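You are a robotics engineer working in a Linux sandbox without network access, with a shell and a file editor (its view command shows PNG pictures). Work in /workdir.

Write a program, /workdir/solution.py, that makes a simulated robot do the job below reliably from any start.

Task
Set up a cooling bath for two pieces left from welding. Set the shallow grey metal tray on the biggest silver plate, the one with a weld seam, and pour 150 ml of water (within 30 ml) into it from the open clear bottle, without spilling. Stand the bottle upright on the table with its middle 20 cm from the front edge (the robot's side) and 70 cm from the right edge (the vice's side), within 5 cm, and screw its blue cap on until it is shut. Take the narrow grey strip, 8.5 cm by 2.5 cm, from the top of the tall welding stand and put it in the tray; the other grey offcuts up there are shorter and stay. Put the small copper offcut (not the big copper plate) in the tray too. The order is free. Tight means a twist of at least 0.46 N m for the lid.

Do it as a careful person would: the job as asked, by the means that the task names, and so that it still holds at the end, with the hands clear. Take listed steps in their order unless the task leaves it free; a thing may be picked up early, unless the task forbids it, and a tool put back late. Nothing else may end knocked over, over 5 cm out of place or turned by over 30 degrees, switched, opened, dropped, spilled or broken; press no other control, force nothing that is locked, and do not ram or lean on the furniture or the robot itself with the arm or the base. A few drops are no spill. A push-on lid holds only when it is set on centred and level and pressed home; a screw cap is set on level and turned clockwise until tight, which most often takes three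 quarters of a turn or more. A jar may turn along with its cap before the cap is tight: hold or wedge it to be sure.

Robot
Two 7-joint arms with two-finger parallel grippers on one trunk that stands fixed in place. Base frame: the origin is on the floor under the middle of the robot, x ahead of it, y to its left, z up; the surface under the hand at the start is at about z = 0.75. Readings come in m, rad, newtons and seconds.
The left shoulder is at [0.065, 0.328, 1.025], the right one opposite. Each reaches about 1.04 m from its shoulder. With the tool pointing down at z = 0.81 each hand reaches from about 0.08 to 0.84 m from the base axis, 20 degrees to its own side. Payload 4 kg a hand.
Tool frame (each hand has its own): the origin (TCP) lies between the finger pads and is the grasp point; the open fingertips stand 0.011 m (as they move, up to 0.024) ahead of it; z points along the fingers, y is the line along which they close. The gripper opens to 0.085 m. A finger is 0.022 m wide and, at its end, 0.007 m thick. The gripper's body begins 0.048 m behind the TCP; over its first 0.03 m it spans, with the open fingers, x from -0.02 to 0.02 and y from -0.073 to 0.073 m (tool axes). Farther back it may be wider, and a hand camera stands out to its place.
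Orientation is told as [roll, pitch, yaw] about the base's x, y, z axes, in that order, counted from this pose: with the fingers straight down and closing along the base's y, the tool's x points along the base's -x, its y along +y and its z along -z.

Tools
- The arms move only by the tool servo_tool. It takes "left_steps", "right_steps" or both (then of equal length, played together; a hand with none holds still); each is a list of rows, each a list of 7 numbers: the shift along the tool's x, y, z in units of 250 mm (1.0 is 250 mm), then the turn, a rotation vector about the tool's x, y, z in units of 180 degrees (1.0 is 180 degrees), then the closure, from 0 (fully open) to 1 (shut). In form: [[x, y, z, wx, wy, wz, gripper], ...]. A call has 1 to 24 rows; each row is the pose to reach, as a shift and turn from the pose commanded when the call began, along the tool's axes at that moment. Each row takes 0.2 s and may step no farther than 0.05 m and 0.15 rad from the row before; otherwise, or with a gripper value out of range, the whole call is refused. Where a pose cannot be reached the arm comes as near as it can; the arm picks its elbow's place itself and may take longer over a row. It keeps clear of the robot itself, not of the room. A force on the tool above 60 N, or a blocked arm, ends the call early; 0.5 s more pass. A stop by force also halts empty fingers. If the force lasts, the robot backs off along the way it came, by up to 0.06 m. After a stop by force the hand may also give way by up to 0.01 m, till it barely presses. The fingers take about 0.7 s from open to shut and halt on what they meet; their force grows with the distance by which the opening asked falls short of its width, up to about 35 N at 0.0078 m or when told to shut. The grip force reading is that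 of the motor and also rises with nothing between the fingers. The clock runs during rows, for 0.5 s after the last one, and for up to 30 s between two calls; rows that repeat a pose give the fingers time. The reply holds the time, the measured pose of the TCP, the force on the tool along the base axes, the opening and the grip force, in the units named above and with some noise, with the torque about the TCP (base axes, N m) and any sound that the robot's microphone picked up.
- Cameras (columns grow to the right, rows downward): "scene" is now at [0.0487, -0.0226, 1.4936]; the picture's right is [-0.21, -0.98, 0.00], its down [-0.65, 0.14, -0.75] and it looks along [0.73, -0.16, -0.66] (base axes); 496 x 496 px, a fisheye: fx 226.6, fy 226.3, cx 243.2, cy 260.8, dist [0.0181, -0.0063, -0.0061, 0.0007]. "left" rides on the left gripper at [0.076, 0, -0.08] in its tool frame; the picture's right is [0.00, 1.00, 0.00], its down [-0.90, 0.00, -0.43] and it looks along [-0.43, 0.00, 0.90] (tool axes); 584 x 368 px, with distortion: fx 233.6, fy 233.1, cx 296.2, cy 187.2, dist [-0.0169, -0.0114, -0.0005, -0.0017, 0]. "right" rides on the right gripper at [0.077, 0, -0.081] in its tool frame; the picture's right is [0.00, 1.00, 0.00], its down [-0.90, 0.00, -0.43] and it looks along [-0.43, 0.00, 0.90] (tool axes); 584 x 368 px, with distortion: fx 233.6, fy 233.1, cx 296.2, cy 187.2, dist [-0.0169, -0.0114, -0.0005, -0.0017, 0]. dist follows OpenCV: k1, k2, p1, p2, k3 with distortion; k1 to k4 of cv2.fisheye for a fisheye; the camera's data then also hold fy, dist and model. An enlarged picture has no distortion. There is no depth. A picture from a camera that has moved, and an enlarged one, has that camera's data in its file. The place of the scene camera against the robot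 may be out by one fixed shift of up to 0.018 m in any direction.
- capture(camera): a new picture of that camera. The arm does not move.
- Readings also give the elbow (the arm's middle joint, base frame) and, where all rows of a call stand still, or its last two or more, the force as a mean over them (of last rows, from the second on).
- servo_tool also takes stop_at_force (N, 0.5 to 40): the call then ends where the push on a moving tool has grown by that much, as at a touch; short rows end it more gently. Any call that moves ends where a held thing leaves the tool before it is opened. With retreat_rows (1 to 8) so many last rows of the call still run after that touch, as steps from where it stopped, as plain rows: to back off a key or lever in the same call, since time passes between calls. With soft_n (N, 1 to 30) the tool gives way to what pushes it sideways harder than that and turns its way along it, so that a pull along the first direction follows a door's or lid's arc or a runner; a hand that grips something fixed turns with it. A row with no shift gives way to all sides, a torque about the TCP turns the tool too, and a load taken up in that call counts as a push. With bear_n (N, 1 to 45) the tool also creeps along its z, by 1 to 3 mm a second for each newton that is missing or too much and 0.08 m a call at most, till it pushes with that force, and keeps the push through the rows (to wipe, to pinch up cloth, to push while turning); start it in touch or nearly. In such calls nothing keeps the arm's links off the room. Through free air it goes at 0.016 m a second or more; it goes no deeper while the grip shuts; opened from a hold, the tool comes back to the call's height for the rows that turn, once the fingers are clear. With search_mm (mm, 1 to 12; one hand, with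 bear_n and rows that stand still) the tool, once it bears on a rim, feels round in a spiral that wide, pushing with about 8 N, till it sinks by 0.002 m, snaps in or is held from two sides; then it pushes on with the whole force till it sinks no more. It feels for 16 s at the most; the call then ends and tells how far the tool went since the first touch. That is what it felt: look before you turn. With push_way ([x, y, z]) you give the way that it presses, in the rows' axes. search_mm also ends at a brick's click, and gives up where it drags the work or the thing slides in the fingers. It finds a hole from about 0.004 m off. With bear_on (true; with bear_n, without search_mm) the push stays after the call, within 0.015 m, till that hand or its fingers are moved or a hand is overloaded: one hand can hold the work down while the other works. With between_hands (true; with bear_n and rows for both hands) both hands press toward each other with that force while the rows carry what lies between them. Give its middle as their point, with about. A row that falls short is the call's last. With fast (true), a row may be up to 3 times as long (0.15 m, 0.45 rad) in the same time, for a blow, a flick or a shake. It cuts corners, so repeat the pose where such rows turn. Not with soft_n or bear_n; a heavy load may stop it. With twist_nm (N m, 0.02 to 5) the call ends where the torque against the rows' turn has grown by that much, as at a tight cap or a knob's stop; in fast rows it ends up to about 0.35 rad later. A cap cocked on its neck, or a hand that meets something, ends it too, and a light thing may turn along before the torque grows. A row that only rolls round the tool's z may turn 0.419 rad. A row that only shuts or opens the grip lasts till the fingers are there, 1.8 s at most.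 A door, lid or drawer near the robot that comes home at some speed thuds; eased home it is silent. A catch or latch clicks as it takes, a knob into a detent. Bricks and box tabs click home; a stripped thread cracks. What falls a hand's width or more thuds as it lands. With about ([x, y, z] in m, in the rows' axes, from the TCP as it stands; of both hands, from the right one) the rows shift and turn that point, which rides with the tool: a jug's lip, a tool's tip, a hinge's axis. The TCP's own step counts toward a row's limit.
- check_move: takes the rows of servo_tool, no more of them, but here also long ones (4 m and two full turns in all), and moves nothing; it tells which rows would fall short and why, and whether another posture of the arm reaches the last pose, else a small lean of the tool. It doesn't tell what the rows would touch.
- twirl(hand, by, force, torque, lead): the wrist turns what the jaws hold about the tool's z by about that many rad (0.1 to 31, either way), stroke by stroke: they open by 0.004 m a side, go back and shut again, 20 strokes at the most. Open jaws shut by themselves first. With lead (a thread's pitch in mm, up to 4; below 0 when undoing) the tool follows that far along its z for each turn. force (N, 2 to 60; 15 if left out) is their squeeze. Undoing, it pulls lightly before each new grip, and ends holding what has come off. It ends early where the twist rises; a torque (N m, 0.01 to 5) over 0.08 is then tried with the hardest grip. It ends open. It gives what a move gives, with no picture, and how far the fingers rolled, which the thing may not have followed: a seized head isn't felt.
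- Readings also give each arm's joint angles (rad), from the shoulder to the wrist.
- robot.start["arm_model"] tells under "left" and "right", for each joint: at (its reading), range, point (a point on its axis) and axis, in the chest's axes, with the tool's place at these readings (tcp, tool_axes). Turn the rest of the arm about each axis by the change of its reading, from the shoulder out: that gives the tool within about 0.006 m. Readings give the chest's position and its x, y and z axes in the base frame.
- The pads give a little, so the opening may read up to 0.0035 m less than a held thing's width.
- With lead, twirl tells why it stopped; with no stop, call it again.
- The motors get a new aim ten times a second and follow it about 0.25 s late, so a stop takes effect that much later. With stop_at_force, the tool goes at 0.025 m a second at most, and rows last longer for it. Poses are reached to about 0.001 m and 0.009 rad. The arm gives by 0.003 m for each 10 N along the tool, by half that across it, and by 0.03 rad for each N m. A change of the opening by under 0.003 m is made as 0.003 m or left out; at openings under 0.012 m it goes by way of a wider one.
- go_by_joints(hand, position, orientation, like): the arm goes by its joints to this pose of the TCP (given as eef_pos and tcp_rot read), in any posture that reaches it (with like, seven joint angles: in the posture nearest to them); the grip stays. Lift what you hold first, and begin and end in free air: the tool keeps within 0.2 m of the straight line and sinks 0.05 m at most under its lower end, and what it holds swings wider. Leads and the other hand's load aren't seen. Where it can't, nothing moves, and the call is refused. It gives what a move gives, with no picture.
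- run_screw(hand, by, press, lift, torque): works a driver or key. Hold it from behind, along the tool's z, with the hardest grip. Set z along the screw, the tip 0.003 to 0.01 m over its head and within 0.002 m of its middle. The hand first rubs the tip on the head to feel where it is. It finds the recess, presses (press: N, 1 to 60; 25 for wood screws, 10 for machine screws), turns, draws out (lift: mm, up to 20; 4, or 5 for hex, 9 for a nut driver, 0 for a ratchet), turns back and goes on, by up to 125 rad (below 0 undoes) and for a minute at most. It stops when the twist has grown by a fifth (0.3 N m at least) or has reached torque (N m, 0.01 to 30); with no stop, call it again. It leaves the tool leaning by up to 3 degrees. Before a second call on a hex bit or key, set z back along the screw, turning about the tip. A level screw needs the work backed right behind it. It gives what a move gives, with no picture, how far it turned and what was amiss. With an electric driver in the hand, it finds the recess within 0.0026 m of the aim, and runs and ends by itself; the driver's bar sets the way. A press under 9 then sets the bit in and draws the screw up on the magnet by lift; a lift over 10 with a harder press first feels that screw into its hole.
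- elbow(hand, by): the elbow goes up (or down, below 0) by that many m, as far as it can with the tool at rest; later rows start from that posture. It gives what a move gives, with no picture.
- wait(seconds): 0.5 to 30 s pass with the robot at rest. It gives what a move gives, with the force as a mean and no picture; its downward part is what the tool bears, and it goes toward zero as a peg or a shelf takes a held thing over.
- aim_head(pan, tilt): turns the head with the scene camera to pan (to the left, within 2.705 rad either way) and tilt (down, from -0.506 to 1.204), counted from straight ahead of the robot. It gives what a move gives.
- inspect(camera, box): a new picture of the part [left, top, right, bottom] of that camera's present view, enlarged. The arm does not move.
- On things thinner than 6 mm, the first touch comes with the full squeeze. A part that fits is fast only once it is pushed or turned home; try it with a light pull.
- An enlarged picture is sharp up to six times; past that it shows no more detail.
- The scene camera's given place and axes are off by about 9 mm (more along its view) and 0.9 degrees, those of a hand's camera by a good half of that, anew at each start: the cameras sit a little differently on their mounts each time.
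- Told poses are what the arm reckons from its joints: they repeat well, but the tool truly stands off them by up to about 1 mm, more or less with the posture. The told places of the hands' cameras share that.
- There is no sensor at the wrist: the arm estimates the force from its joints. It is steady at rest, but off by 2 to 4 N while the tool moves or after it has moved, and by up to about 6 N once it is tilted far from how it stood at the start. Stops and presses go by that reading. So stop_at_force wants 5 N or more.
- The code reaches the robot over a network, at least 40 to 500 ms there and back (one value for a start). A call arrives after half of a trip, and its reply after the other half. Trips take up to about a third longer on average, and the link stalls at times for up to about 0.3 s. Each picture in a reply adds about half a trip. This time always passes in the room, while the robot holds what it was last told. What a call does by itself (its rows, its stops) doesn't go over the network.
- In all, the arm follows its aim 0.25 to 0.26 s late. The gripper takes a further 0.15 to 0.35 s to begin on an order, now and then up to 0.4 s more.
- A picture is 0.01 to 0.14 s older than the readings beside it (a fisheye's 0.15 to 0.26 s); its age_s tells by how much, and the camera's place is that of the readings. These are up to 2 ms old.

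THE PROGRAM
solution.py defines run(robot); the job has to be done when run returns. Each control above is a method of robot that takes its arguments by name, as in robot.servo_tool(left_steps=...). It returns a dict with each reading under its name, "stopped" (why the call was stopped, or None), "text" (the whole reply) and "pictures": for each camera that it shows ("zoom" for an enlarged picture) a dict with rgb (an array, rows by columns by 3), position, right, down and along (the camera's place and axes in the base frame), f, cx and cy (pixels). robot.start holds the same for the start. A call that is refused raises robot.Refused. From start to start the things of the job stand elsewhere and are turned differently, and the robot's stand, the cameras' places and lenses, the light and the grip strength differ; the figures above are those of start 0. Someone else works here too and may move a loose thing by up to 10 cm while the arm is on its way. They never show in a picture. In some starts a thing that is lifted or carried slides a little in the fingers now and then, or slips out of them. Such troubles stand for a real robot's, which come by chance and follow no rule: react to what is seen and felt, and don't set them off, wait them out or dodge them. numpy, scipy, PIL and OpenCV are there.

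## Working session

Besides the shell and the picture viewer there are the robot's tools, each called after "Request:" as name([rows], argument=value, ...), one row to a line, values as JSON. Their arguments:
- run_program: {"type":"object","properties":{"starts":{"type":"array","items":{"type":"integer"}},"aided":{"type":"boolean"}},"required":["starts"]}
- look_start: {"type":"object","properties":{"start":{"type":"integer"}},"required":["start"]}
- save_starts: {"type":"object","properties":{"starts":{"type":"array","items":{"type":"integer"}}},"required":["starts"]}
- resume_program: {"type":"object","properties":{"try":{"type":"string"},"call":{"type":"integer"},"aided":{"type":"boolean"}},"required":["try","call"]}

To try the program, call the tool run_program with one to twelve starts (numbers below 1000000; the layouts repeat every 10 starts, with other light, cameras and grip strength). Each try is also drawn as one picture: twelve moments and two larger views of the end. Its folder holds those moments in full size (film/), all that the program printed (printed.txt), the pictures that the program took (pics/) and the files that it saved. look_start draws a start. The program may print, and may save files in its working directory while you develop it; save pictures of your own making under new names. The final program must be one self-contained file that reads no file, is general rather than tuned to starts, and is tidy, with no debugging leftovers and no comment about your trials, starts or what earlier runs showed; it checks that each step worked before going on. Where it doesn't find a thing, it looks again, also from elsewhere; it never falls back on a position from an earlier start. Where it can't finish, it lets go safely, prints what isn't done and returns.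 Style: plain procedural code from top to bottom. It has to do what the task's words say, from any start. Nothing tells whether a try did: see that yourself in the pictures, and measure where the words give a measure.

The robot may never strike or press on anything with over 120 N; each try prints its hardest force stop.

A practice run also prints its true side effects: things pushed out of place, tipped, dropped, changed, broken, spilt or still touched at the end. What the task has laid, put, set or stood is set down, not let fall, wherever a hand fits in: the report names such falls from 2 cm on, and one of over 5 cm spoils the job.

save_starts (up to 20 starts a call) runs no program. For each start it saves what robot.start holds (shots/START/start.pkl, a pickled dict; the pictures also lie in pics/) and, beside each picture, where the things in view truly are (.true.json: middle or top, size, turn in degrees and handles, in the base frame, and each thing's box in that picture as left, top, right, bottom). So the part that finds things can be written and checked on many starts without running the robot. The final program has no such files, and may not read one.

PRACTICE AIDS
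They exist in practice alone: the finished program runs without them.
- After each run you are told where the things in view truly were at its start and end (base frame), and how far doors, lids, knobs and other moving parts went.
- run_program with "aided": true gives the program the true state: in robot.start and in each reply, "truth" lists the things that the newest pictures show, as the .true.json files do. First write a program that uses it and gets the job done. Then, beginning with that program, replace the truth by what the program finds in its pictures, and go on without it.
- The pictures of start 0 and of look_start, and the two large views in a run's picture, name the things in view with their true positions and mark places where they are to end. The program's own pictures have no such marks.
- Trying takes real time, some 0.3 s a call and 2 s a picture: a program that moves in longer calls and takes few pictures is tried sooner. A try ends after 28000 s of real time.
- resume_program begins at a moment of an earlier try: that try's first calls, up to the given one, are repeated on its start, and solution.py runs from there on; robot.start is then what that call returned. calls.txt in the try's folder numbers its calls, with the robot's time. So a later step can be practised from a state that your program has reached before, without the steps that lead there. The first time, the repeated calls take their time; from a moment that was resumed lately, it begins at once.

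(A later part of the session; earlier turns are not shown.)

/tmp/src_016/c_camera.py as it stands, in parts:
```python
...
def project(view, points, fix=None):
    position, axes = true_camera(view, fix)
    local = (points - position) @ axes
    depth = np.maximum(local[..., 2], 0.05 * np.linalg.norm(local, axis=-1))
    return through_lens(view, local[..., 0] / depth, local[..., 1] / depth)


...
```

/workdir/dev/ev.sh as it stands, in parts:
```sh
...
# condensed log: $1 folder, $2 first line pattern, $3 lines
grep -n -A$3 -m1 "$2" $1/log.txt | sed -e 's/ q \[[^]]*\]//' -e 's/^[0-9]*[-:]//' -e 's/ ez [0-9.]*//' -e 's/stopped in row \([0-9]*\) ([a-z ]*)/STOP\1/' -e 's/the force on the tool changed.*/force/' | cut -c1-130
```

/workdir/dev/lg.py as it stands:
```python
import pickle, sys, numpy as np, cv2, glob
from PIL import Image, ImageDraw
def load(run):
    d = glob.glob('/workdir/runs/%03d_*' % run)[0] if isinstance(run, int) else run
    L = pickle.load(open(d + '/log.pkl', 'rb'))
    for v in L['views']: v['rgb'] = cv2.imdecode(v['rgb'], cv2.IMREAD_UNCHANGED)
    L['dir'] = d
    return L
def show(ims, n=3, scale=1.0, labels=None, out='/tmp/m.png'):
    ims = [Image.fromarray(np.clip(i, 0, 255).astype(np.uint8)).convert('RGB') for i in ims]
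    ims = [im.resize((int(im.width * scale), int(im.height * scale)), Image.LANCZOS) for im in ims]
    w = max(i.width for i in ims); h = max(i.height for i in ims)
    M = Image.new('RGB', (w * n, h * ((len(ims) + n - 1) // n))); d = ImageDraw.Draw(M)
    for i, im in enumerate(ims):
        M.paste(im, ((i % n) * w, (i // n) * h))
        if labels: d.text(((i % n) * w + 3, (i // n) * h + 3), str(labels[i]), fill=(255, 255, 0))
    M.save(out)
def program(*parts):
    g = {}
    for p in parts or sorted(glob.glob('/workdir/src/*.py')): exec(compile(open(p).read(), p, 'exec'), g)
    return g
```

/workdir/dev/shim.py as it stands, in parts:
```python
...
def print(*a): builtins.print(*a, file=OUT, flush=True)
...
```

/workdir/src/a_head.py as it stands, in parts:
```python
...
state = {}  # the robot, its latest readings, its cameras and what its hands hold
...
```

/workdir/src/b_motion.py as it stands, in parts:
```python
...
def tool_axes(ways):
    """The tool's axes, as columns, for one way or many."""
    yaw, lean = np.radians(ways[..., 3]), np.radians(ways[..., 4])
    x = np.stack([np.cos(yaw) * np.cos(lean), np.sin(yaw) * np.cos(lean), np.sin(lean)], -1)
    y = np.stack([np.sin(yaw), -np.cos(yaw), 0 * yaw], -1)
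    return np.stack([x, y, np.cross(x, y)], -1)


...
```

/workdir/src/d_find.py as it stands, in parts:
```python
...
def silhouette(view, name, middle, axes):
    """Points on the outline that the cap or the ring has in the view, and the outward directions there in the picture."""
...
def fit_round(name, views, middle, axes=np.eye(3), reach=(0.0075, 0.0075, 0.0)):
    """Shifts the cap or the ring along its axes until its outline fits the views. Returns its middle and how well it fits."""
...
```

```bash
cd /workdir; sed -n '/>> pour/,/>> screw_cap_on/p' runs/019_start42/log.txt | grep -v "find#\|line \|^  File\|^    [a-z^]" | cut -c1-190 | head -130
```

```text
>> pour []
>> water_level []
>> take_bottle [0.118]
127 256.2 servo l 1 [0.3596, 0.3987, 1.1394] [-0.1  0. ] w 0.0847 Fz 1.7 q [-1.4, 0.0, -1.2, 1.6, 0.0, 1.6, 0.2] ez 1.446  
128 259.1 servo l 11 [0.4203, -0.0203, 1.0999] [-44.2  -0.3] w 0.0847 Fz 1.9 q [0.3, 0.7, -1.1, 1.0, 0.6, 1.7, -0.4] ez 1.3601  
129 263.9 servo l 12 [0.4999, -0.0995, 1.0808] [-43.8  81.4] w 0.0847 Fz -0.5 q [0.0, 0.7, -1.1, 2.2, 2.8, 1.1, -2.4] ez 1.34  
130 266.3 elbow l 0 [0.5007, -0.0992, 1.0807] [-43.6  81.4] w 0.0847 Fz 0.3 q [0.5, 0.5, -0.4, 2.3, 3.0, 1.0, -2.9] ez 1.4041  
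131 269.2 servo l 7 [0.4202, -0.1198, 1.0807] [-89.8  81.3] w 0.0847 Fz -0.1 q [-0.4, 1.2, -1.6, 2.0, 3.0, -0.0, -1.8] ez 1.169  
132 274.2 elbow l 0 [0.4198, -0.1201, 1.0803] [-90.2  80.9] w 0.0847 Fz 0.0 q [-0.1, 0.7, -0.7, 2.0, 1.5, -0.8, -0.5] ez 1.3611  
134 277.2 servo l 9 [0.3675, 0.1163, 0.938] [-105.2   81.4] w 0.0847 Fz -1.6 q [-0.5, 1.0, -0.5, 2.0, 2.2, -1.2, -0.4] ez 1.268  
136 279.1 servo l 4 [0.3613, 0.0964, 0.8671] [-104.7   80.9] w 0.0847 Fz -1.4 q [-0.5, 1.1, -0.5, 2.0, 2.2, -1.1, -0.3] ez 1.2019  
138 280.8 servo l 3 [0.357, 0.0781, 0.8683] [-105.4   80.8] w 0.0847 Fz -0.5 q [-0.5, 1.1, -0.5, 2.0, 2.2, -1.1, -0.2] ez 1.201  
140 283.1 servo l 6 [0.3518, 0.058, 0.8683] [-104.8   80.8] w 0.0847 Fz -0.5 q [-0.4, 1.2, -0.5, 2.1, 2.1, -1.0, -0.2] ez 1.1969  
142 285.6 servo l 7 [0.3457, 0.034, 0.8676] [-105.    81.2] w 0.0847 Fz 0.2 q [-0.4, 1.2, -0.5, 2.1, 2.1, -1.0, -0.2] ez 1.1889  
143 287.4 servo l 1 [0.3454, 0.0343, 0.8679] [-104.9   81.3] w 0.0781 Fz 1.2 q [-0.4, 1.2, -0.5, 2.1, 2.1, -1.0, -0.2] ez 1.1889  
   neck [-11.    3.8  84.5] middle [0.3513 0.042  0.8601] tilt 0.3 ('true', [0.345, 0.032, 0.859], 0)
   truth 290.1 bottle [0.345, 0.031, 0.886] 5.0 0
145 290.1 servo l 7 [0.3459, 0.0334, 0.8944] [-105.    81.2] w 0.0781 Fz -5.5 q [-0.4, 1.1, -0.6, 2.1, 2.0, -1.0, -0.2] ez 1.216  
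   neck [-10.5   3.9  84.2] middle [0.3518 0.0406 0.8864] tilt 0.2 ('true', [0.345, 0.031, 0.885], 0)
   truth 294.4 bottle [0.381, -0.104, 0.886] 18.0 1
147 294.4 servo l 15 [0.3808, -0.1014, 0.8944] [-91.5  80.7] w 0.0781 Fz -6.7 q [-0.2, 1.2, -0.8, 2.1, 1.3, -0.7, 0.2] ez 1.1812  
   neck [-10.5   3.8  84. ] middle [ 0.3848 -0.093   0.8862] tilt 0.3 ('true', [0.381, -0.104, 0.886], 1)
   truth 298.2 bottle [0.412, -0.218, 0.887] 30.0 0
149 298.2 servo l 13 [0.4117, -0.2153, 0.8957] [-79.8  81. ] w 0.0781 Fz -6.8 q [0.2, 1.2, -0.8, 2.0, 0.7, -0.9, 0.5] ez 1.182  
   neck [-10.5   2.1  83.7] middle [ 0.4122 -0.2066  0.8872] tilt 0.1 ('true', [0.412, -0.218, 0.887], 0)
>> tip_bottle [0, 2.5]
152 300.4 servo l 3 [0.4117, -0.2144, 0.8958] [-79.9  81. ] w 0.0781 Fz -6.8 q [0.2, 1.2, -0.8, 2.0, 0.7, -0.9, 0.5] ez 1.182  
153 303.1 wait l 0 [0.4117, -0.2144, 0.8958] [-79.9  81. ] w 0.0781 Fz -6.9 q [0.2, 1.2, -0.8, 2.0, 0.7, -0.9, 0.5] ez 1.182  
   neck [-0.8  0.4 83.7] middle [ 0.4123 -0.2156  0.8873] tilt 0.0 ('true', [0.412, -0.217, 0.887], 0)
>> tip_bottle [15, 2.5]
   truth 306.9 bottle [0.418, -0.205, 0.894] 30.0 15
156 306.9 servo l 11 [0.4192, -0.2027, 0.9019] [-80.1  81.1] w 0.0781 Fz -5.4 q [0.0, 1.3, -0.9, 2.0, 0.8, -0.7, 0.2] ez 1.161  
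157 309.6 wait l 0 [0.4192, -0.2028, 0.9018] [-80.2  81.1] w 0.0781 Fz -5.6 q [0.0, 1.3, -0.9, 2.0, 0.8, -0.7, 0.2] ez 1.161  
   neck [-0.8  0.3 84. ] middle [ 0.4176 -0.2044  0.8937] tilt 14.9 ('true', [0.418, -0.205, 0.894], 15)
>> tip_bottle [30, 2.5]
   truth 312.9 bottle [0.426, -0.205, 0.892] 32.0 30
160 312.9 servo l 9 [0.4292, -0.2016, 0.8991] [-79.8  81. ] w 0.0781 Fz -7.8 q [-0.0, 1.3, -1.0, 1.9, 0.9, -0.6, 0.0] ez 1.1229  
161 315.6 wait l 0 [0.4288, -0.2018, 0.8991] [-79.8  81. ] w 0.0781 Fz -7.6 q [-0.0, 1.3, -1.0, 1.9, 0.9, -0.6, 0.0] ez 1.123  
   neck [ 0.   0.3 84.2] middle [ 0.4255 -0.2044  0.892 ] tilt 29.9 ('true', [0.425, -0.205, 0.892], 30)
>> tip_bottle [0, 3.0]
   truth 319.6 bottle [0.409, -0.207, 0.887] 29.0 0
164 319.6 servo l 12 [0.4088, -0.2044, 0.8949] [-80.   81.1] w 0.0781 Fz -5.6 q [0.1, 1.2, -0.8, 2.1, 0.7, -0.9, 0.5] ez 1.1799  
>> stand_bottle []
   truth 321.6 bottle [0.411, -0.187, 0.887] 14.0 1
165 321.6 servo l 6 [0.4109, -0.1844, 0.8953] [-95.1  81. ] w 0.0781 Fz -5.3 q [-0.0, 1.3, -0.9, 1.9, 1.4, -0.6, 0.0] ez 1.152  
   neck [-0.7  0.3 84. ] middle [ 0.4111 -0.1857  0.8871] tilt 0.5 ('true', [0.41, -0.187, 0.887], 1)
>> touch_down ['left']
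   truth 326.3 bottle [0.409, -0.188, 0.859] 14.0 0
167 326.3 servo l 22 [0.4092, -0.1855, 0.8679] [-95.   81.2] w 0.0781 Fz -3.8 q [-0.0, 1.3, -0.8, 1.8, 1.4, -0.6, 0.1] ez 1.126 stopped in row 18 (left hand): the force on the tool changed b
<< touch_down 0.0007
>> grip_anew [0.118]
168 327.7 servo l 1 [0.4092, -0.1855, 0.8682] [-95.   81.2] w 0.0851 Fz -1.4 q [-0.0, 1.3, -0.8, 1.8, 1.4, -0.6, 0.1] ez 1.1268  
169 329.4 wait l 0 [0.4092, -0.1855, 0.8679] [-95.1  81.2] w 0.0851 Fz -1.4 q [-0.0, 1.3, -0.8, 1.8, 1.4, -0.6, 0.1] ez 1.1268  
171 330.7 servo l 1 [0.4101, -0.1864, 0.8678] [-95.1  80.7] w 0.0851 Fz 0.8 q [-0.0, 1.3, -0.8, 1.8, 1.4, -0.6, 0.0] ez 1.1289  
172 332.6 servo l 1 [0.4097, -0.186, 0.868] [-95.2  80.8] w 0.0781 Fz 0.6 q [-0.0, 1.3, -0.8, 1.8, 1.4, -0.6, 0.0] ez 1.129  
   neck [-1.7  0.3 83.4] middle [ 0.4099 -0.1862  0.8592] tilt 0.2 ('true', [0.41, -0.188, 0.859], 0)
   truth 335.7 bottle [0.41, -0.187, 0.869] 14.0 0
174 335.7 servo l 7 [0.4104, -0.1863, 0.8948] [-94.8  81.1] w 0.0777 Fz -5.8 q [-0.0, 1.3, -0.9, 1.9, 1.4, -0.6, 0.0] ez 1.1501  
   neck [-3.2  0.1 66.9] middle [ 0.4104 -0.1851  0.8695] tilt 0.4 ('true', [0.41, -0.187, 0.869], 0)
   truth 337.9 bottle [0.41, -0.188, 0.887] 14.0 0
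176 337.9 servo l 5 [0.4099, -0.1866, 0.913] [-94.7  81. ] w 0.0777 Fz -8.2 q [-0.0, 1.2, -0.9, 1.9, 1.4, -0.6, -0.0] ez 1.1662  
   neck [-3.  -0.  66.2] middle [ 0.41   -0.1856  0.887 ] tilt 0.1 ('true', [0.41, -0.188, 0.886], 0)
   truth 340.3 bottle [0.412, -0.208, 0.887] 28.0 1
178 340.3 servo l 6 [0.4111, -0.2073, 0.9125] [-80.2  80.5] w 0.0777 Fz -5.8 q [0.1, 1.2, -0.8, 2.1, 0.7, -0.8, 0.5] ez 1.197  
   neck [-3.  -0.  67.2] middle [ 0.411  -0.2061  0.8875] tilt 0.6 ('true', [0.412, -0.208, 0.887], 1)
>> tip_bottle [0, 2.5]
   truth 343.0 bottle [0.427, -0.205, 0.886] 28.0 1
181 343.0 servo l 6 [0.4261, -0.204, 0.912] [-79.9  81.5] w 0.0777 Fz -4.2 q [0.1, 1.2, -0.8, 2.0, 0.7, -0.8, 0.5] ez 1.188  
182 345.7 wait l 0 [0.4261, -0.204, 0.9121] [-79.9  81.5] w 0.0777 Fz -4.3 q [0.1, 1.2, -0.8, 2.0, 0.7, -0.8, 0.5] ez 1.188  
   neck [-3.  -0.  66.7] middle [ 0.426  -0.2032  0.8866] tilt 0.5 ('true', [0.427, -0.205, 0.886], 1)
>> tip_bottle [15, 2.5]
   truth 349.1 bottle [0.431, -0.205, 0.893] 29.0 15
185 349.1 servo l 9 [0.4372, -0.2031, 0.9185] [-80.   80.6] w 0.0777 Fz -6.2 q [0.0, 1.2, -0.9, 2.0, 0.8, -0.6, 0.2] ez 1.166  
186 351.8 wait l 0 [0.437, -0.2032, 0.9184] [-80.   80.6] w 0.0777 Fz -6.4 q [0.0, 1.2, -0.9, 2.0, 0.8, -0.6, 0.2] ez 1.166  
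   neck [-3.2 -0.1 66.9] middle [ 0.4302 -0.203   0.8941] tilt 15.2 ('true', [0.431, -0.205, 0.893], 15)
>> tip_bottle [30, 2.5]
   truth 355.0 bottle [0.434, -0.204, 0.891] 31.0 30
189 355.0 servo l 8 [0.4462, -0.2008, 0.9142] [-80.1  81.4] w 0.0777 Fz -6.3 q [-0.1, 1.4, -1.0, 1.9, 0.9, -0.5, -0.0] ez 1.1161  
190 357.7 wait l 0 [0.446, -0.2009, 0.9143] [-80.3  81.5] w 0.0777 Fz -6.3 q [-0.1, 1.4, -1.0, 1.9, 0.9, -0.5, -0.0] ez 1.1162  
   neck [-3.5 -0.1 67.4] middle [ 0.4335 -0.2017  0.8929] tilt 29.9 ('true', [0.434, -0.204, 0.892], 30)
>> tip_bottle [0, 3.0]
   truth 361.6 bottle [0.426, -0.207, 0.885] 28.0 0
193 361.6 servo l 12 [0.4261, -0.2055, 0.9113] [-80.3  80.9] w 0.0777 Fz -5.8 q [0.1, 1.2, -0.8, 2.0, 0.7, -0.8, 0.5] ez 1.1911  
>> stand_bottle []
   truth 363.7 bottle [0.427, -0.196, 0.886] 13.0 1
194 363.7 servo l 6 [0.4264, -0.1948, 0.9119] [-94.7  80.6] w 0.0777 Fz -6.2 q [-0.1, 1.3, -1.0, 1.8, 1.5, -0.4, -0.1] ez 1.1372  
   neck [-3.  -0.2 67. ] middle [ 0.4264 -0.1936  0.8867] tilt 0.5 ('true', [0.427, -0.196, 0.886], 0)
>> touch_down ['left']
   truth 368.0 bottle [0.426, -0.194, 0.86] 11.0 0
196 368.0 servo l 22 [0.4251, -0.1945, 0.8871] [-94.8  81.3] w 0.077 Fz -5.5 q [-0.1, 1.4, -1.0, 1.8, 1.5, -0.5, -0.0] ez 1.1121 stopped in row 16 (left hand): the force on the tool changed 
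197 369.8 servo l 9 [0.4254, -0.195, 0.8857] [-94.9  81. ] w 0.077 Fz -4.1 q [-0.1, 1.4, -1.0, 1.8, 1.5, -0.5, -0.0] ez 1.1131 stopped in row 5 (left hand): the force on the tool changed by 
<< touch_down 0.0015
>> grip_anew [0.118]
198 371.1 servo l 1 [0.4255, -0.195, 0.886] [-94.9  81. ] w 0.0851 Fz -0.8 q [-0.1, 1.4, -1.0, 1.8, 1.5, -0.5, -0.0] ez 1.1131  
199 372.8 wait l 0 [0.4254, -0.195, 0.8857] [-94.8  81. ] w 0.0851 Fz -0.2 q [-0.1, 1.4, -1.0, 1.8, 1.5, -0.5, -0.0] ez 1.1131  
201 374.9 servo l 5 [0.4271, -0.193, 0.8679] [-94.9  81. ] w 0.0851 Fz -0.4 q [-0.1, 1.4, -0.9, 1.8, 1.5, -0.5, -0.0] ez 1.099  
202 376.7 servo l 1 [0.4268, -0.1927, 0.8679] [-94.9  81. ] w 0.077 Fz 0.9 q [-0.1, 1.4, -0.9, 1.8, 1.5, -0.5, -0.0] ez 1.099  
   neck [-1.5 -0.1 83.5] middle [ 0.4267 -0.1932  0.8591] tilt 0.3 ('true', [0.427, -0.195, 0.859], 0)
   truth 379.4 bottle [0.426, -0.195, 0.887] 11.0 0
204 379.4 servo l 7 [0.4264, -0.1933, 0.8957] [-94.9  81. ] w 0.077 Fz -7.6 q [-0.1, 1.3, -1.0, 1.8, 1.5, -0.5, -0.1] ez 1.1229  
   neck [-1.3 -0.1 83.7] middle [ 0.4263 -0.194   0.8872] tilt 0.1 ('true', [0.427, -0.195, 0.887], 0)
   truth 381.9 bottle [0.41, -0.207, 0.887] 26.0 0
206 381.9 servo l 6 [0.4103, -0.2055, 0.8955] [-80.3  80.9] w 0.077 Fz -5.5 q [0.1, 1.2, -0.8, 2.0, 0.7, -0.8, 0.6] ez 1.1649  
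   neck [-1.5 -0.  83.7] middle [ 0.4104 -0.206   0.887 ] tilt 0.1 ('true', [0.411, -0.207, 0.887], 0)
>> tip_bottle [0, 2.5]
209 384.0 servo l 3 [0.4106, -0.2055, 0.8956] [-79.8  80.9] w 0.077 Fz -6.4 q [0.1, 1.2, -0.8, 2.0, 0.7, -0.8, 0.6] ez 1.1662  
210 386.7 wait l 0 [0.4106, -0.2055, 0.8955] [-79.9  80.9] w 0.077 Fz -6.7 q [0.1, 1.2, -0.8, 2.0, 0.7, -0.8, 0.6] ez 1.1662  
   neck [-1.3 -0.  83.5] middle [ 0.4107 -0.2062  0.8867] tilt 0.1 ('true', [0.411, -0.208, 0.887], 0)
>> tip_bottle [15, 2.5]
   truth 390.0 bottle [0.418, -0.206, 0.894] 27.0 16
213 390.0 servo l 9 [0.4192, -0.2037, 0.9026] [-80.   81.2] w 0.077 Fz -7.0 q [0.0, 1.3, -0.9, 2.0, 0.7, -0.7, 0.4] ez 1.139  
214 392.7 wait l 0 [0.4194, -0.2038, 0.9026] [-80.   81.2] w 0.077 Fz -7.3 q [0.0, 1.3, -0.9, 2.0, 0.7, -0.7, 0.4] ez 1.139  
   neck [-1.8 -0.  83.7] middle [ 0.4173 -0.2045  0.8944] tilt 15.2 ('true', [0.418, -0.206, 0.894], 16)
>> tip_bottle [30, 2.5]
   truth 395.9 bottle [0.425, -0.205, 0.892] 28.0 30
217 395.9 servo l 8 [0.4284, -0.2025, 0.8992] [-80.   80.8] w 0.077 Fz -4.7 q [-0.1, 1.4, -1.1, 1.9, 0.8, -0.5, 0.1] ez 1.0951  
218 398.6 wait l 0 [0.4286, -0.2025, 0.8992] [-80.   80.8] w 0.077 Fz -5.2 q [-0.1, 1.4, -1.1, 1.9, 0.8, -0.5, 0.1] ez 1.0961  
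   neck [-1.5  0.1 84. ] middle [ 0.4247 -0.2037  0.892 ] tilt 30.0 ('true', [0.425, -0.205, 0.892], 30)
<< water_level 0.11
>> tip_bottle [60, 3.0]
   truth 402.7 bottle [0.438, -0.204, 0.867] 40.0 61
221 402.7 servo l 13 [0.4449, -0.2004, 0.8713] [-79.8  81.1] w 0.077 Fz -5.4 q [-0.2, 1.8, -1.3, 1.8, 0.9, -0.2, -0.2] ez 0.9529  
   neck [-1.5 -0.  84. ] middle [ 0.438  -0.2022  0.8672] tilt 60.1 ('true', [0.438, -0.203, 0.867], 60)
>> tip_bottle [np.float64(84.71741764059922), 0.6]
   truth 408.8 bottle [0.437, -0.202, 0.857] 56.0 74
223 408.8 servo l 24 [0.4445, -0.1991, 0.8597] [-80.9  81.9] w 0.077 Fz -3.7 q [-0.2, 1.9, -1.4, 1.8, 0.9, -0.1, -0.2] ez 0.8892  
   truth 413.6 bottle [0.443, -0.203, 0.873] 72.0 81
224 413.6 servo l 20 [0.451, -0.1997, 0.8754] [-76.   76.5] w 0.077 Fz -6.7 q [-0.2, 1.9, -1.4, 1.8, 0.8, -0.0, -0.3] ez 0.8981 stopped in row 17 (left hand): the arm was blocked (upper arm 
!! TROUBLE Traceback (most recent call last):
    ~~~~^^^^^^^^^^^^
```

```bash
cd /workdir; for d in runs/016* runs/019*; do echo -n "${d:5}: "; sed -n '/>> pour/,/>> screw_cap_on/p' $d/log.txt | grep -o "ez [0-9.]*" | awk '{printf "%.2f\n",$2}' | awk 'NR>8{if(min==""||$1<min)min=$1; if($1>max)max=$1} END{printf "min %s max %s", min, max}'; echo -n " | "; grep -A3 "tip_bottle \[np" $d/log.txt | grep "servo l" | tail -1 | cut -d' ' -f6-; done; grep -n "^13[5-9]\|^14[0-1]" runs/019_start43/calls.txt | cut -c1-150
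```

```text
016_start20: min 1.15 max 1.27 | [0.4186, -0.2548, 0.8598] [-79.8  81.4] w 0.0771 Fz -3.4 q [0.4, 1.2, -0.4, 1.8, 1.0, -1.2, -1.2] ez 1.164  
016_start21: min 1.10 max 1.25 | [0.5677, -0.2591, 0.8606] [-79.8  80.4] w 0.0792 Fz -4.9 q [0.3, 1.3, -0.4, 1.3, 1.4, -1.0, -1.7] ez 1.1222  
016_start22: min 1.12 max 1.21 | 016_start23: min 1.09 max 1.24 | [0.525, -0.2461, 0.8606] [-79.4  80.4] w 0.0772 Fz -7.3 q [0.2, 1.4, -0.6, 1.4, 1.4, -0.8, -1.5] ez 1.1081  
019_start40: min 1.12 max 1.25 | [0.4254, -0.2554, 0.8605] [-85.2  81.3] w 0.078 Fz -4.9 q [0.3, 1.3, -0.5, 1.7, 1.3, -1.0, -1.3] ez 1.1399  
019_start41: min 1.10 max 1.24 | [0.581, -0.2635, 0.86] [-79.8  80.9] w 0.0792 Fz -0.8 q [0.3, 1.4, -0.4, 1.2, 1.4, -1.0, -1.8] ez 1.115  
019_start42: min 0.89 max 1.44 | [0.4453, -0.1987, 0.8605] [-79.9  81. ] w 0.077 Fz -5.3 q [0.2, 1.3, -0.5, 1.8, 1.2, -1.0, -1.2] ez 1.148  ['hardest press of base, trunk or arm so far: 64 N', 'stops so far: 1']
019_start43: min 1.09 max 1.45 | [0.5335, -0.252, 0.8599] [-80.2  81.4] w 0.078 Fz -1.2 q [0.2, 1.4, -0.7, 1.4, 1.5, -0.8, -1.5] ez 1.1019  
019_start44: min 1.12 max 1.25 | [0.5544, -0.198, 0.8595] [-80.4  81.4] w 0.0788 Fz -4.4 q [0.2, 1.3, -0.4, 1.4, 1.4, -1.1, -1.6] ez 1.136  
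019_start45: min 1.12 max 1.26 | [0.5346, -0.2098, 0.8598] [-79.6  80.4] w 0.0788 Fz -2.8 q [0.2, 1.3, -0.4, 1.5, 1.4, -1.0, -1.6] ez 1.14  
019_start46: min 1.14 max 1.25 | [0.5336, -0.1546, 0.8601] [-79.9  80.9] w 0.077 Fz -3.6 q [0.1, 1.3, -0.3, 1.6, 1.4, -1.1, -1.5] ez 1.1549  
019_start47: min 1.08 max 1.23 | [0.4885, -0.1672, 0.8604] [-79.1  80.2] w 0.0789 Fz -0.3 q [-0.1, 1.4, -0.8, 1.7, 1.5, -0.7, -1.3] ez 1.0951  
019_start48: min 1.12 max 1.25 | [0.4125, -0.2124, 0.8597] [-79.9  80.9] w 0.0784 Fz -5.2 q [0.2, 1.3, -0.6, 1.9, 1.1, -1.0, -1.1] ez 1.1381  
019_start49: min 1.14 max 1.25 | [0.5446, -0.2321, 0.8595] [-78.7  79.9] w 0.0767 Fz -6.0 q [0.4, 1.3, -0.2, 1.4, 1.2, -1.2, -1.6] ez 1.1499  
135:135 253.7 s servo_tool
136:136 255.1 s servo_tool
137:137 268.4 s servo_tool
138:138 270.6 s servo_tool
139:139 272.5 s servo_tool
140:140 272.6 s capture
141:141 277.0 s servo_tool
```

```bash
cd /workdir; for s in 42 47; do sed -n "/>> fetch_piece \['copper/,/>> lay_in_tray/p" runs/019_start$s/log.txt | sed -e 's/ q \[[^]]*\]//' -e 's/ ez [0-9.]*//' -e 's/stopped in row \([0-9]*\) ([a-z ]*)/STOP\1/' | cut -c1-125; echo; done
```

```text
>> fetch_piece ['copper']
   find#12 bottle [('s', 24)] [0.3449, 0.032, 0.75, 0.0] err mm [ 0.9 -1.   0. ] yaw 0.0 cpu 0.0
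   find#13 tray [('s', 25)] [0.3731, 0.2709, 0.75, 1.5] err mm [ 0.1 -0.1  0. ] yaw -0.5 cpu 0.4
57 133.9 servo l 1 [0.4001, 0.3069, 0.8557] [-87.6  20.1] w 0.0392 Fz -0.4  
58 141.8 servo l 24 [0.3167, -0.0515, 1.0416] [42.  29.1] w 0.0392 Fz 2.3  
59 143.9 servo l 7 [0.3077, -0.0908, 0.8502] [56.1 30.4] w 0.0392 Fz 1.1  
   find#14 copper [('l', 26), ('l', 27)] [0.3196, -0.0725, 0.75, 56.0] err mm [ 0.6 -1.5  0. ] yaw 0.0 cpu 0.8
   truth 146.7 copper [0.298, -0.092, 0.752] -33.0 0
62 146.7 servo l 2 [0.3176, -0.0744, 0.8112] [56.  29.5] w 0.0392 Fz 2.1  
   truth 148.7 copper [0.281, -0.11, 0.752] -33.0 0
63 148.7 servo l 6 [0.3183, -0.075, 0.7823] [56.  30.2] w 0.0392 Fz 2.7  
>> touch_down ['left']
64 150.8 servo l 11 [0.3176, -0.0744, 0.7749] [56.  30.2] w 0.0374 Fz 5.0 STOP7: the force on the tool changed by as much as 
<< touch_down -0.0018
65 151.7 servo l 1 [0.3178, -0.0745, 0.775] [56.  30.2] w 0.0374 Fz 4.1  
66 153.2 servo l 1 [0.3179, -0.075, 0.7759] [56.  30.2] w 0.0 Fz 5.3  
67 154.7 servo l 1 [0.3177, -0.0747, 0.775] [56.  30.2] w 0.0381 Fz 3.4  
68 156.4 servo l 5 [0.3065, -0.0911, 0.8505] [56.  30.1] w 0.0381 Fz 2.1  
   find#15 bottle [('s', 28)] [0.3449, 0.032, 0.75, 0.0] err mm [ 0.9 -1.   0. ] yaw 0.0 cpu 0.0
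   find#16 tray [('s', 29)] [0.3732, 0.2709, 0.75, 1.5] err mm [ 0.2 -0.1  0. ] yaw -0.5 cpu 0.3
71 158.4 servo l 1 [0.3066, -0.091, 0.8504] [56.  30.2] w 0.0381 Fz 2.0  
72 159.3 servo l 1 [0.2991, -0.1027, 0.8518] [56.  30.2] w 0.0381 Fz 2.1  
   find#17 copper [('l', 30), ('l', 31)] None  cpu 0.8
75 162.3 servo l 4 [0.3004, -0.102, 0.9726] [56.1 29.5] w 0.0381 Fz 2.1  
   find#18 copper [('l', 32), ('l', 33)] [0.2817, -0.1108, 0.75, 57.0] err mm [ 0.7 -0.8  0. ] yaw 0.0 cpu 0.7
80 165.3 servo l 1 [0.3001, -0.1021, 0.9717] [56.  29.6] w 0.0381 Fz 2.6  
81 170.8 servo l 24 [0.3005, -0.0834, 0.8582] [-109.5    2.2] w 0.0381 Fz 0.1  
82 172.0 servo l 2 [0.3008, -0.0828, 0.8497] [-123.3   -0.5] w 0.0381 Fz 1.3  
   find#19 copper [('l', 36), ('l', 37)] [0.2811, -0.1098, 0.75, 57.0] err mm [0.1 0.2 0. ] yaw 0.0 cpu 1.0
85 174.8 servo l 2 [0.2883, -0.0974, 0.809] [-123.     0.3] w 0.0381 Fz 0.7  
86 176.8 servo l 6 [0.2888, -0.099, 0.7796] [-1.229e+02  1.000e-01] w 0.0381 Fz 0.8  
>> touch_down ['left']
87 178.8 servo l 11 [0.2888, -0.0988, 0.7728] [-1.229e+02  1.000e-01] w 0.0381 Fz 0.6 STOP6: the force on the tool changed by
<< touch_down -0.0016
88 179.7 servo l 1 [0.2888, -0.0988, 0.7728] [-1.229e+02  1.000e-01] w 0.0381 Fz 0.8  
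89 181.0 servo l 1 [0.2888, -0.0984, 0.7739] [-1.229e+02  1.000e-01] w 0.0259 Fz 2.9  
>> lay_in_tray ['left', 'copper']

>> fetch_piece ['copper']
   find#12 bottle [('s', 24)] [0.442, -0.0248, 0.75, 0.0] err mm [-0.  -1.8  0. ] yaw 0.0 cpu 0.1
57 132.6 servo l 1 [0.3461, 0.236, 0.8555] [58.5 19.5] w 0.0391 Fz -2.5  
58 138.1 servo l 24 [0.3099, -0.0687, 1.0412] [-75.    6.4] w 0.0391 Fz 1.4  
59 141.9 servo l 15 [0.2913, -0.2268, 0.8478] [-1.448e+02 -1.000e-01] w 0.0391 Fz 0.6  
   find#13 copper [('l', 26), ('l', 27)] [0.274, -0.2388, 0.75, 36.0] err mm [-2.  -1.8  0. ] yaw 0.0 cpu 0.9
   truth 144.5 copper [0.28, -0.216, 0.752] -56.0 0
62 144.5 servo l 2 [0.2734, -0.239, 0.8092] [-144.3   -0.2] w 0.0391 Fz 1.1  
   truth 146.3 copper [0.288, -0.171, 0.752] -60.0 0
63 146.3 servo l 6 [0.2743, -0.2386, 0.7797] [-143.8   -0.2] w 0.0391 Fz 2.3  
>> touch_down ['left']
64 148.4 servo l 11 [0.2743, -0.2387, 0.7722] [-1.438e+02  1.000e-01] w 0.0391 Fz 4.1 STOP7: the force on the tool changed by
<< touch_down -0.0022
65 149.3 servo l 1 [0.2743, -0.2388, 0.7725] [-1.438e+02  1.000e-01] w 0.0368 Fz 2.3  
66 151.0 servo l 1 [0.2737, -0.2388, 0.7737] [-143.8    0.4] w 0.0 Fz 3.6  
67 152.6 servo l 1 [0.2738, -0.2383, 0.7724] [-143.8    0.4] w 0.038 Fz 2.7  
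68 154.3 servo l 5 [0.2902, -0.2268, 0.8482] [-143.8    0.5] w 0.038 Fz -0.2  
71 155.8 servo l 1 [0.2904, -0.2268, 0.8477] [-143.8    0.4] w 0.038 Fz 0.1  
72 156.8 servo l 1 [0.3012, -0.2192, 0.8492] [-143.9   -0. ] w 0.038 Fz 0.4  
   find#14 copper [('l', 30), ('l', 31)] [0.2855, -0.173, 0.75, 29.0] err mm [-2.5 -2.   0. ] yaw -1.0 cpu 0.8
77 159.4 servo l 1 [0.3014, -0.2191, 0.8491] [-143.9   -0. ] w 0.038 Fz 0.8  
78 162.4 servo l 12 [0.3155, -0.1563, 0.8497] [-151.1    0. ] w 0.038 Fz 1.4  
   find#15 copper [('l', 34), ('l', 35)] [0.2864, -0.1726, 0.75, 30.0] err mm [-1.6 -1.6  0. ] yaw 0.0 cpu 1.0
81 165.0 servo l 2 [0.2979, -0.1656, 0.8093] [-150.3   -0.2] w 0.038 Fz 1.3  
82 166.8 servo l 6 [0.2991, -0.1653, 0.7795] [-1.497e+02  1.000e-01] w 0.038 Fz 0.3  
>> touch_down ['left']
83 169.0 servo l 11 [0.2992, -0.1654, 0.7724] [-149.7    0.3] w 0.038 Fz 1.4 STOP7: the force on the tool changed by as much 
<< touch_down -0.002
84 169.8 servo l 1 [0.2992, -0.1656, 0.7724] [-149.7    0.3] w 0.038 Fz 1.0  
85 171.1 servo l 1 [0.2989, -0.1652, 0.7736] [-1.498e+02  1.000e-01] w 0.0261 Fz 2.6  
>> lay_in_tray ['left', 'copper']
```

```bash
cd /workdir; export OMP_NUM_THREADS=1; for d in runs/019*; do echo -n "${d:5}: "; grep "servo l" $d/log.txt | tail -1 | grep -o "q \[[^]]*\]" | tr '\n' ' ';  grep "servo r" $d/log.txt | tail -1 | grep -o "q \[[^]]*\]"| tr '\n' ' '; grep -c ">> unfold" $d/log.txt; done; for d in runs/019*; do echo -n "${d:5}: "; grep "   neck" $d/log.txt | sed 's/.*neck \[\([^]]*\)\].*/\1/' | awk '{printf "%.0f/%.1f ", $1,$2}'; echo; done | cut -c1-260
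cat > /tmp/t.py <<'E'
import sys; sys.path.insert(0,'/workdir/dev')
from vt import *
ims=[]
L=load('runs/019_start42'); state['mount fix']=L['finds'][-8]['fix']
for v in L['views']:
    if v['camera']=='left' and 'dist' in v and v['call'] in (144,146,148,150,154,173):
        p,a=v['tool']['left']; axes=a@tool_axes(np.array([0,0,0,0,81.])).T; pivot=p+.002*axes[:,0]
        ring,fit=fit_round('ring',[v],pivot+axes@[0,0,.0832],axes,(.012,.004,.028)); print(v['call'],(ring-pivot)@axes,fit)
        px=project(v,silhouette(v,'ring',ring,axes)[0]); x,y=int(296),int(px[:,1].mean()); 
        im=cv2.resize(v['rgb'][y-30:y+30,x-75:x+75],None,fx=4,fy=4,interpolation=cv2.INTER_CUBIC)
        for q in px: cv2.circle(im,tuple(int(round(t)) for t in (q-[x-75,y-30]+.5)*4),1,(255,0,0),-1)
        ims.append(im)
show(ims,2)
E
python /tmp/t.py
```

```text
019_start40: q [0.0, -0.0, 0.3, 1.6, 0.0, 1.6, 0.2] q [-0.6, 0.1, -0.2, 1.6, 0.0, 1.5, 0.5] 2
019_start41: q [0.1, -0.0, 0.3, 1.6, 0.0, 1.6, 0.2] q [-0.7, 0.1, -0.2, 1.6, 0.0, 1.5, 0.5] 3
019_start42: q [0.1, -0.0, 0.4, 1.6, 0.0, 1.6, 0.2] q [-0.3, 0.1, 0.2, 1.6, -0.0, 1.5, 0.5] 3
019_start43: q [0.3, -0.0, 0.5, 1.6, 0.0, 1.6, 0.2] q [-0.9, 0.1, -0.4, 1.5, 0.1, 1.5, 0.4] 2
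019_start44: q [0.2, -0.0, 0.4, 1.6, 0.0, 1.6, 0.2] q [-0.3, 0.1, 0.2, 1.6, -0.0, 1.5, 0.5] 3
019_start45: q [0.1, -0.0, 0.3, 1.6, 0.0, 1.6, 0.2] q [-0.8, 0.1, -0.4, 1.5, 0.1, 1.5, 0.4] 2
019_start46: q [0.1, -0.0, 0.3, 1.6, 0.0, 1.6, 0.2] q [-0.2, 0.1, 0.4, 1.6, -0.0, 1.5, 0.5] 3
019_start47: q [0.5, -0.0, 0.7, 1.6, 0.0, 1.6, 0.2] q [-0.6, 0.1, -0.1, 1.6, 0.0, 1.5, 0.5] 2
019_start48: q [0.1, -0.0, 0.3, 1.6, 0.0, 1.6, 0.2] q [0.2, 0.1, 0.8, 1.6, -0.1, 1.5, 0.6] 5
019_start49: q [0.0, -0.0, 0.3, 1.6, 0.0, 1.6, 0.2] q [0.2, 0.1, 0.8, 1.6, -0.1, 1.5, 0.6] 2
019_start40: -5/-0.7 -5/-0.7 -6/-0.7 -5/-0.7 -5/-0.7 -5/-0.7 -6/-0.7 -5/-0.7 -5/-0.7 -5/-0.7 -5/-0.7 -5/-0.7 -5/-0.7 -5/-0.7 -5/-0.7 
019_start41: -3/-0.5 -3/-0.4 -4/-0.5 -3/-0.4 -3/-0.4 -3/-0.3 -3/-0.4 -3/-0.3 -3/-0.4 -3/-0.4 -3/-0.4 -3/-0.4 -8/-0.4 -8/-0.4 -7/-0.4 -8/-0.4 
019_start42: -11/3.8 -10/3.9 -10/3.8 -10/2.1 -1/0.4 -1/0.3 0/0.3 -1/0.3 -2/0.3 -3/0.1 -3/-0.0 -3/-0.0 -3/-0.0 -3/-0.1 -4/-0.1 -3/-0.2 -2/-0.1 -1/-0.1 -2/-0.0 -1/-0.0 -2/-0.0 -2/0.1 -2/-0.0 -2/0.1 -1/0.0 -2/-0.0 -2/0.0 -2/0.1 -1/0.2 -1/0.1 -1/0.0 -2/0.0 -1/0.0 
019_start43: -2/-1.2 -2/-1.5 -3/-1.5 -2/-1.5 -3/-1.5 -3/-1.5 -3/-1.5 -1/-1.5 -3/-1.5 -3/-1.5 -3/-1.5 -4/-1.5 -3/-1.5 -3/-1.5 -3/-1.5 -3/-1.5 -3/-1.5 -3/-1.5 -3/-1.5 
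019_start44: -2/-1.7 -2/-1.6 -2/-1.6 -2/-1.6 -3/-1.6 -2/-1.7 -2/-1.7 -2/-1.7 -2/-1.6 -2/-1.6 -2/-1.6 -3/-1.6 -2/-1.6 -2/-1.6 -2/-1.6 -2/-1.6 -2/-1.6 
019_start45: -1/-1.2 -1/-1.0 -2/-0.7 -2/-0.9 -2/-0.9 -1/-0.9 -0/-0.9 -2/-0.9 -1/-1.0 -1/-0.9 -0/-1.0 -2/-1.1 -2/-1.1 -1/-1.1 -2/-1.0 
019_start46: -1/0.5 -1/0.6 -1/0.6 -1/0.6 -1/0.6 -1/0.5 -1/0.5 -0/0.5 -2/0.5 -1/0.4 -0/0.5 -0/0.4 -1/0.4 -1/0.4 -0/0.4 -1/0.4 
019_start47: 0/0.0 0/0.0 0/0.0 0/0.0 0/0.0 0/0.0 0/0.0 0/0.0 0/0.0 0/0.0 0/0.0 0/0.0 0/0.0 0/0.0 0/0.0 0/0.0 
019_start48: -3/0.3 -10/1.1 -2/0.3 -2/0.1 -2/0.0 -2/-0.1 -2/-0.1 -2/-0.1 -2/-0.1 -2/-0.2 -2/-0.2 -2/-0.2 -2/-0.2 -2/-0.2 -2/-0.2 -3/-0.2 
019_start49: -2/-0.5 -1/-0.5 -0/-0.5 -2/-0.4 -2/-0.4 -2/-0.4 -2/-0.4 -2/-0.2 -1/-0.2 -1/-0.2 -1/-0.3 -1/-0.2 -1/-0.2 -2/-0.3 -2/-0.3 -2/-0.2 
144 [-0.011    0.00375  0.08445] 0.5067687670389811
146 [ 0.00575 -0.00275  0.08345] 0.4532972653706869
148 [-0.00075  0.0005   0.08395] 0.67586243947347
150 [-0.0005   0.00025  0.0837 ] 0.6117080052693685
154 [-7.50000000e-04 -4.23370925e-17  8.37000000e-02] 0.62113037109375
173 [-1.7500000e-03 -2.6380237e-17  8.3450000e-02] 0.6625776926676432
```

View /tmp/m.png

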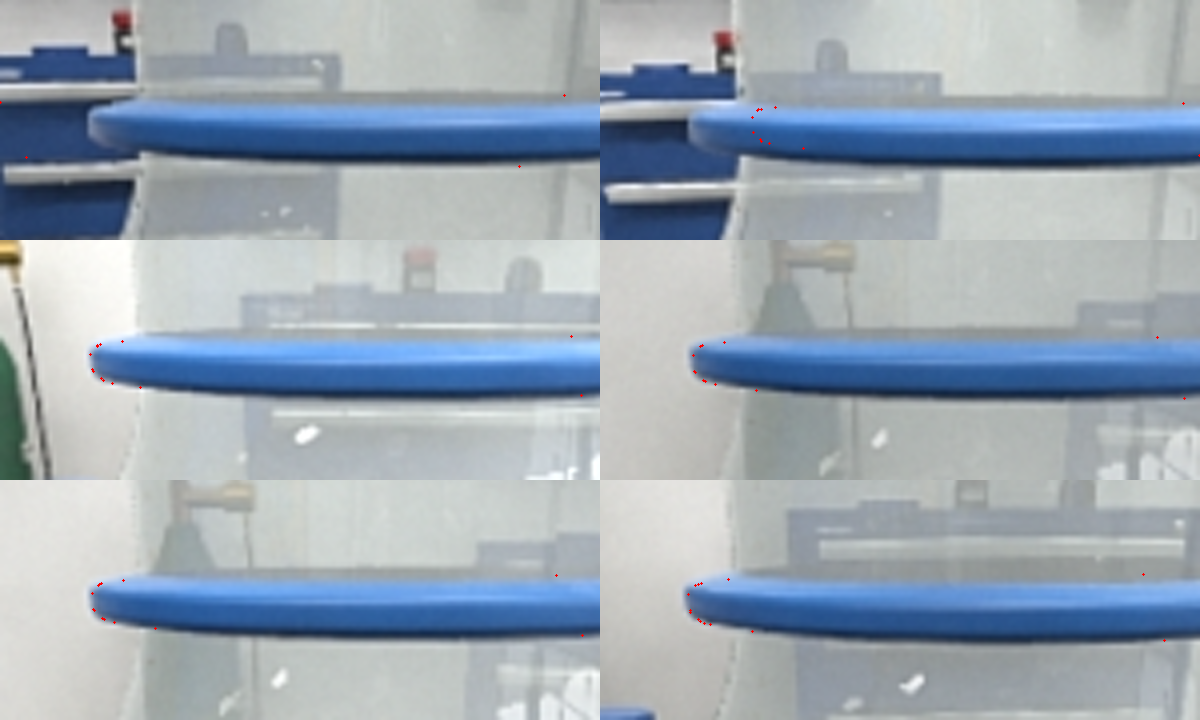

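```bash
cd /workdir; export OMP_NUM_THREADS=1; 
cat > /tmp/t.py <<'E'
import sys; sys.path.insert(0,'/workdir/dev')
from vt import *
ims=[]
L=load('runs/019_start47'); state['mount fix']=L['finds'][-4]['fix']; print(state['mount fix'])
for v in L['views']:
    if v['camera']=='left' and 'dist' in v and .07<v['width']['left']<.083:
        p,a=v['tool']['left']; axes=a@tool_axes(np.array([0,0,0,0,81.])).T; pivot=p+.002*axes[:,0]
        ring,fit=fit_round('ring',[v],pivot+axes@[0,0,.0832],axes,(.012,.004,.028)); print(v['call'],(ring-pivot)@axes,fit, v['position']-pivot)
        px=project(v,silhouette(v,'ring',ring,axes)[0]); im=v['rgb'].copy()
        for q in px: cv2.circle(im,tuple(int(round(t)) for t in q),1,(255,0,0),-1)
        ims.append(im)
show(ims[:8:2],2)
E
python /tmp/t.py
```

```text
{'left': array([ 0.0041816 ,  0.00137172,  0.0195482 , -0.00865218,  0.00094304,
       -0.00490905]), 'right': array([-0.00041343, -0.00400198,  0.00068027, -0.00243671, -0.0092973 ,
        0.00909553]), 'scene': array([-0.00153858,  0.00692441,  0.01277493,  0.00736166, -0.00156757,
        0.01401865])}
135 [-0.011   -0.00425  0.05595] 0.0028194114565849304 [-0.01922006  0.0675312   0.08829741]
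137 [-0.01325 -0.004    0.0557 ] -0.001974416399995486 [-0.01922023  0.06703115  0.08859943]
139 [-0.0115 -0.0025  0.0567] 0.008352778355280558 [-0.01295525  0.0684682   0.08849929]
141 [-0.013  -0.0025  0.0567] 0.007028706868489583 [-0.0134579   0.06876772  0.08849935]
145 [-0.01125 -0.0025   0.0567 ] 0.008772497375806173 [-0.01223957  0.06867096  0.08860326]
149 [-0.01125 -0.0045   0.0562 ] 0.007274278004964193 [0.00955393 0.07256983 0.08519958]
153 [-0.0105 -0.003   0.0557] 0.010261987646420797 [0.03014268 0.07616779 0.07731094]
156 [-0.01325 -0.00275  0.0537 ] 0.009783618648846944 [0.06255144 0.08236938 0.04409179]
165 [-0.0135 -0.0055  0.0562] -0.0038214616477489473 [-0.01264502  0.06857002  0.0885994 ]
169 [-0.01175 -0.00425  0.0567 ] 0.00617985079685847 [0.00914275 0.07266783 0.08560103]
173 [-0.0105  -0.00275  0.05545] 0.00918290118376414 [0.03045533 0.07617008 0.07659891]
176 [-0.0135 -0.003   0.0537] 0.008220502237478892 [0.06285641 0.08187026 0.04460034]
186 [-0.01125 -0.0025   0.0567 ] 0.009182457129160564 [-0.01345212  0.06856876  0.08859938]
190 [-0.01125 -0.004    0.0567 ] 0.0053455983599027 [0.01016048 0.07217096 0.08550525]
194 [-0.01075 -0.003    0.05545] 0.013771358132362365 [0.03004632 0.07636848 0.07680124]
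199 [-0.0135  -0.00425  0.0547 ] 0.008487345774968465 [0.00507377 0.06939242 0.08870739]
```

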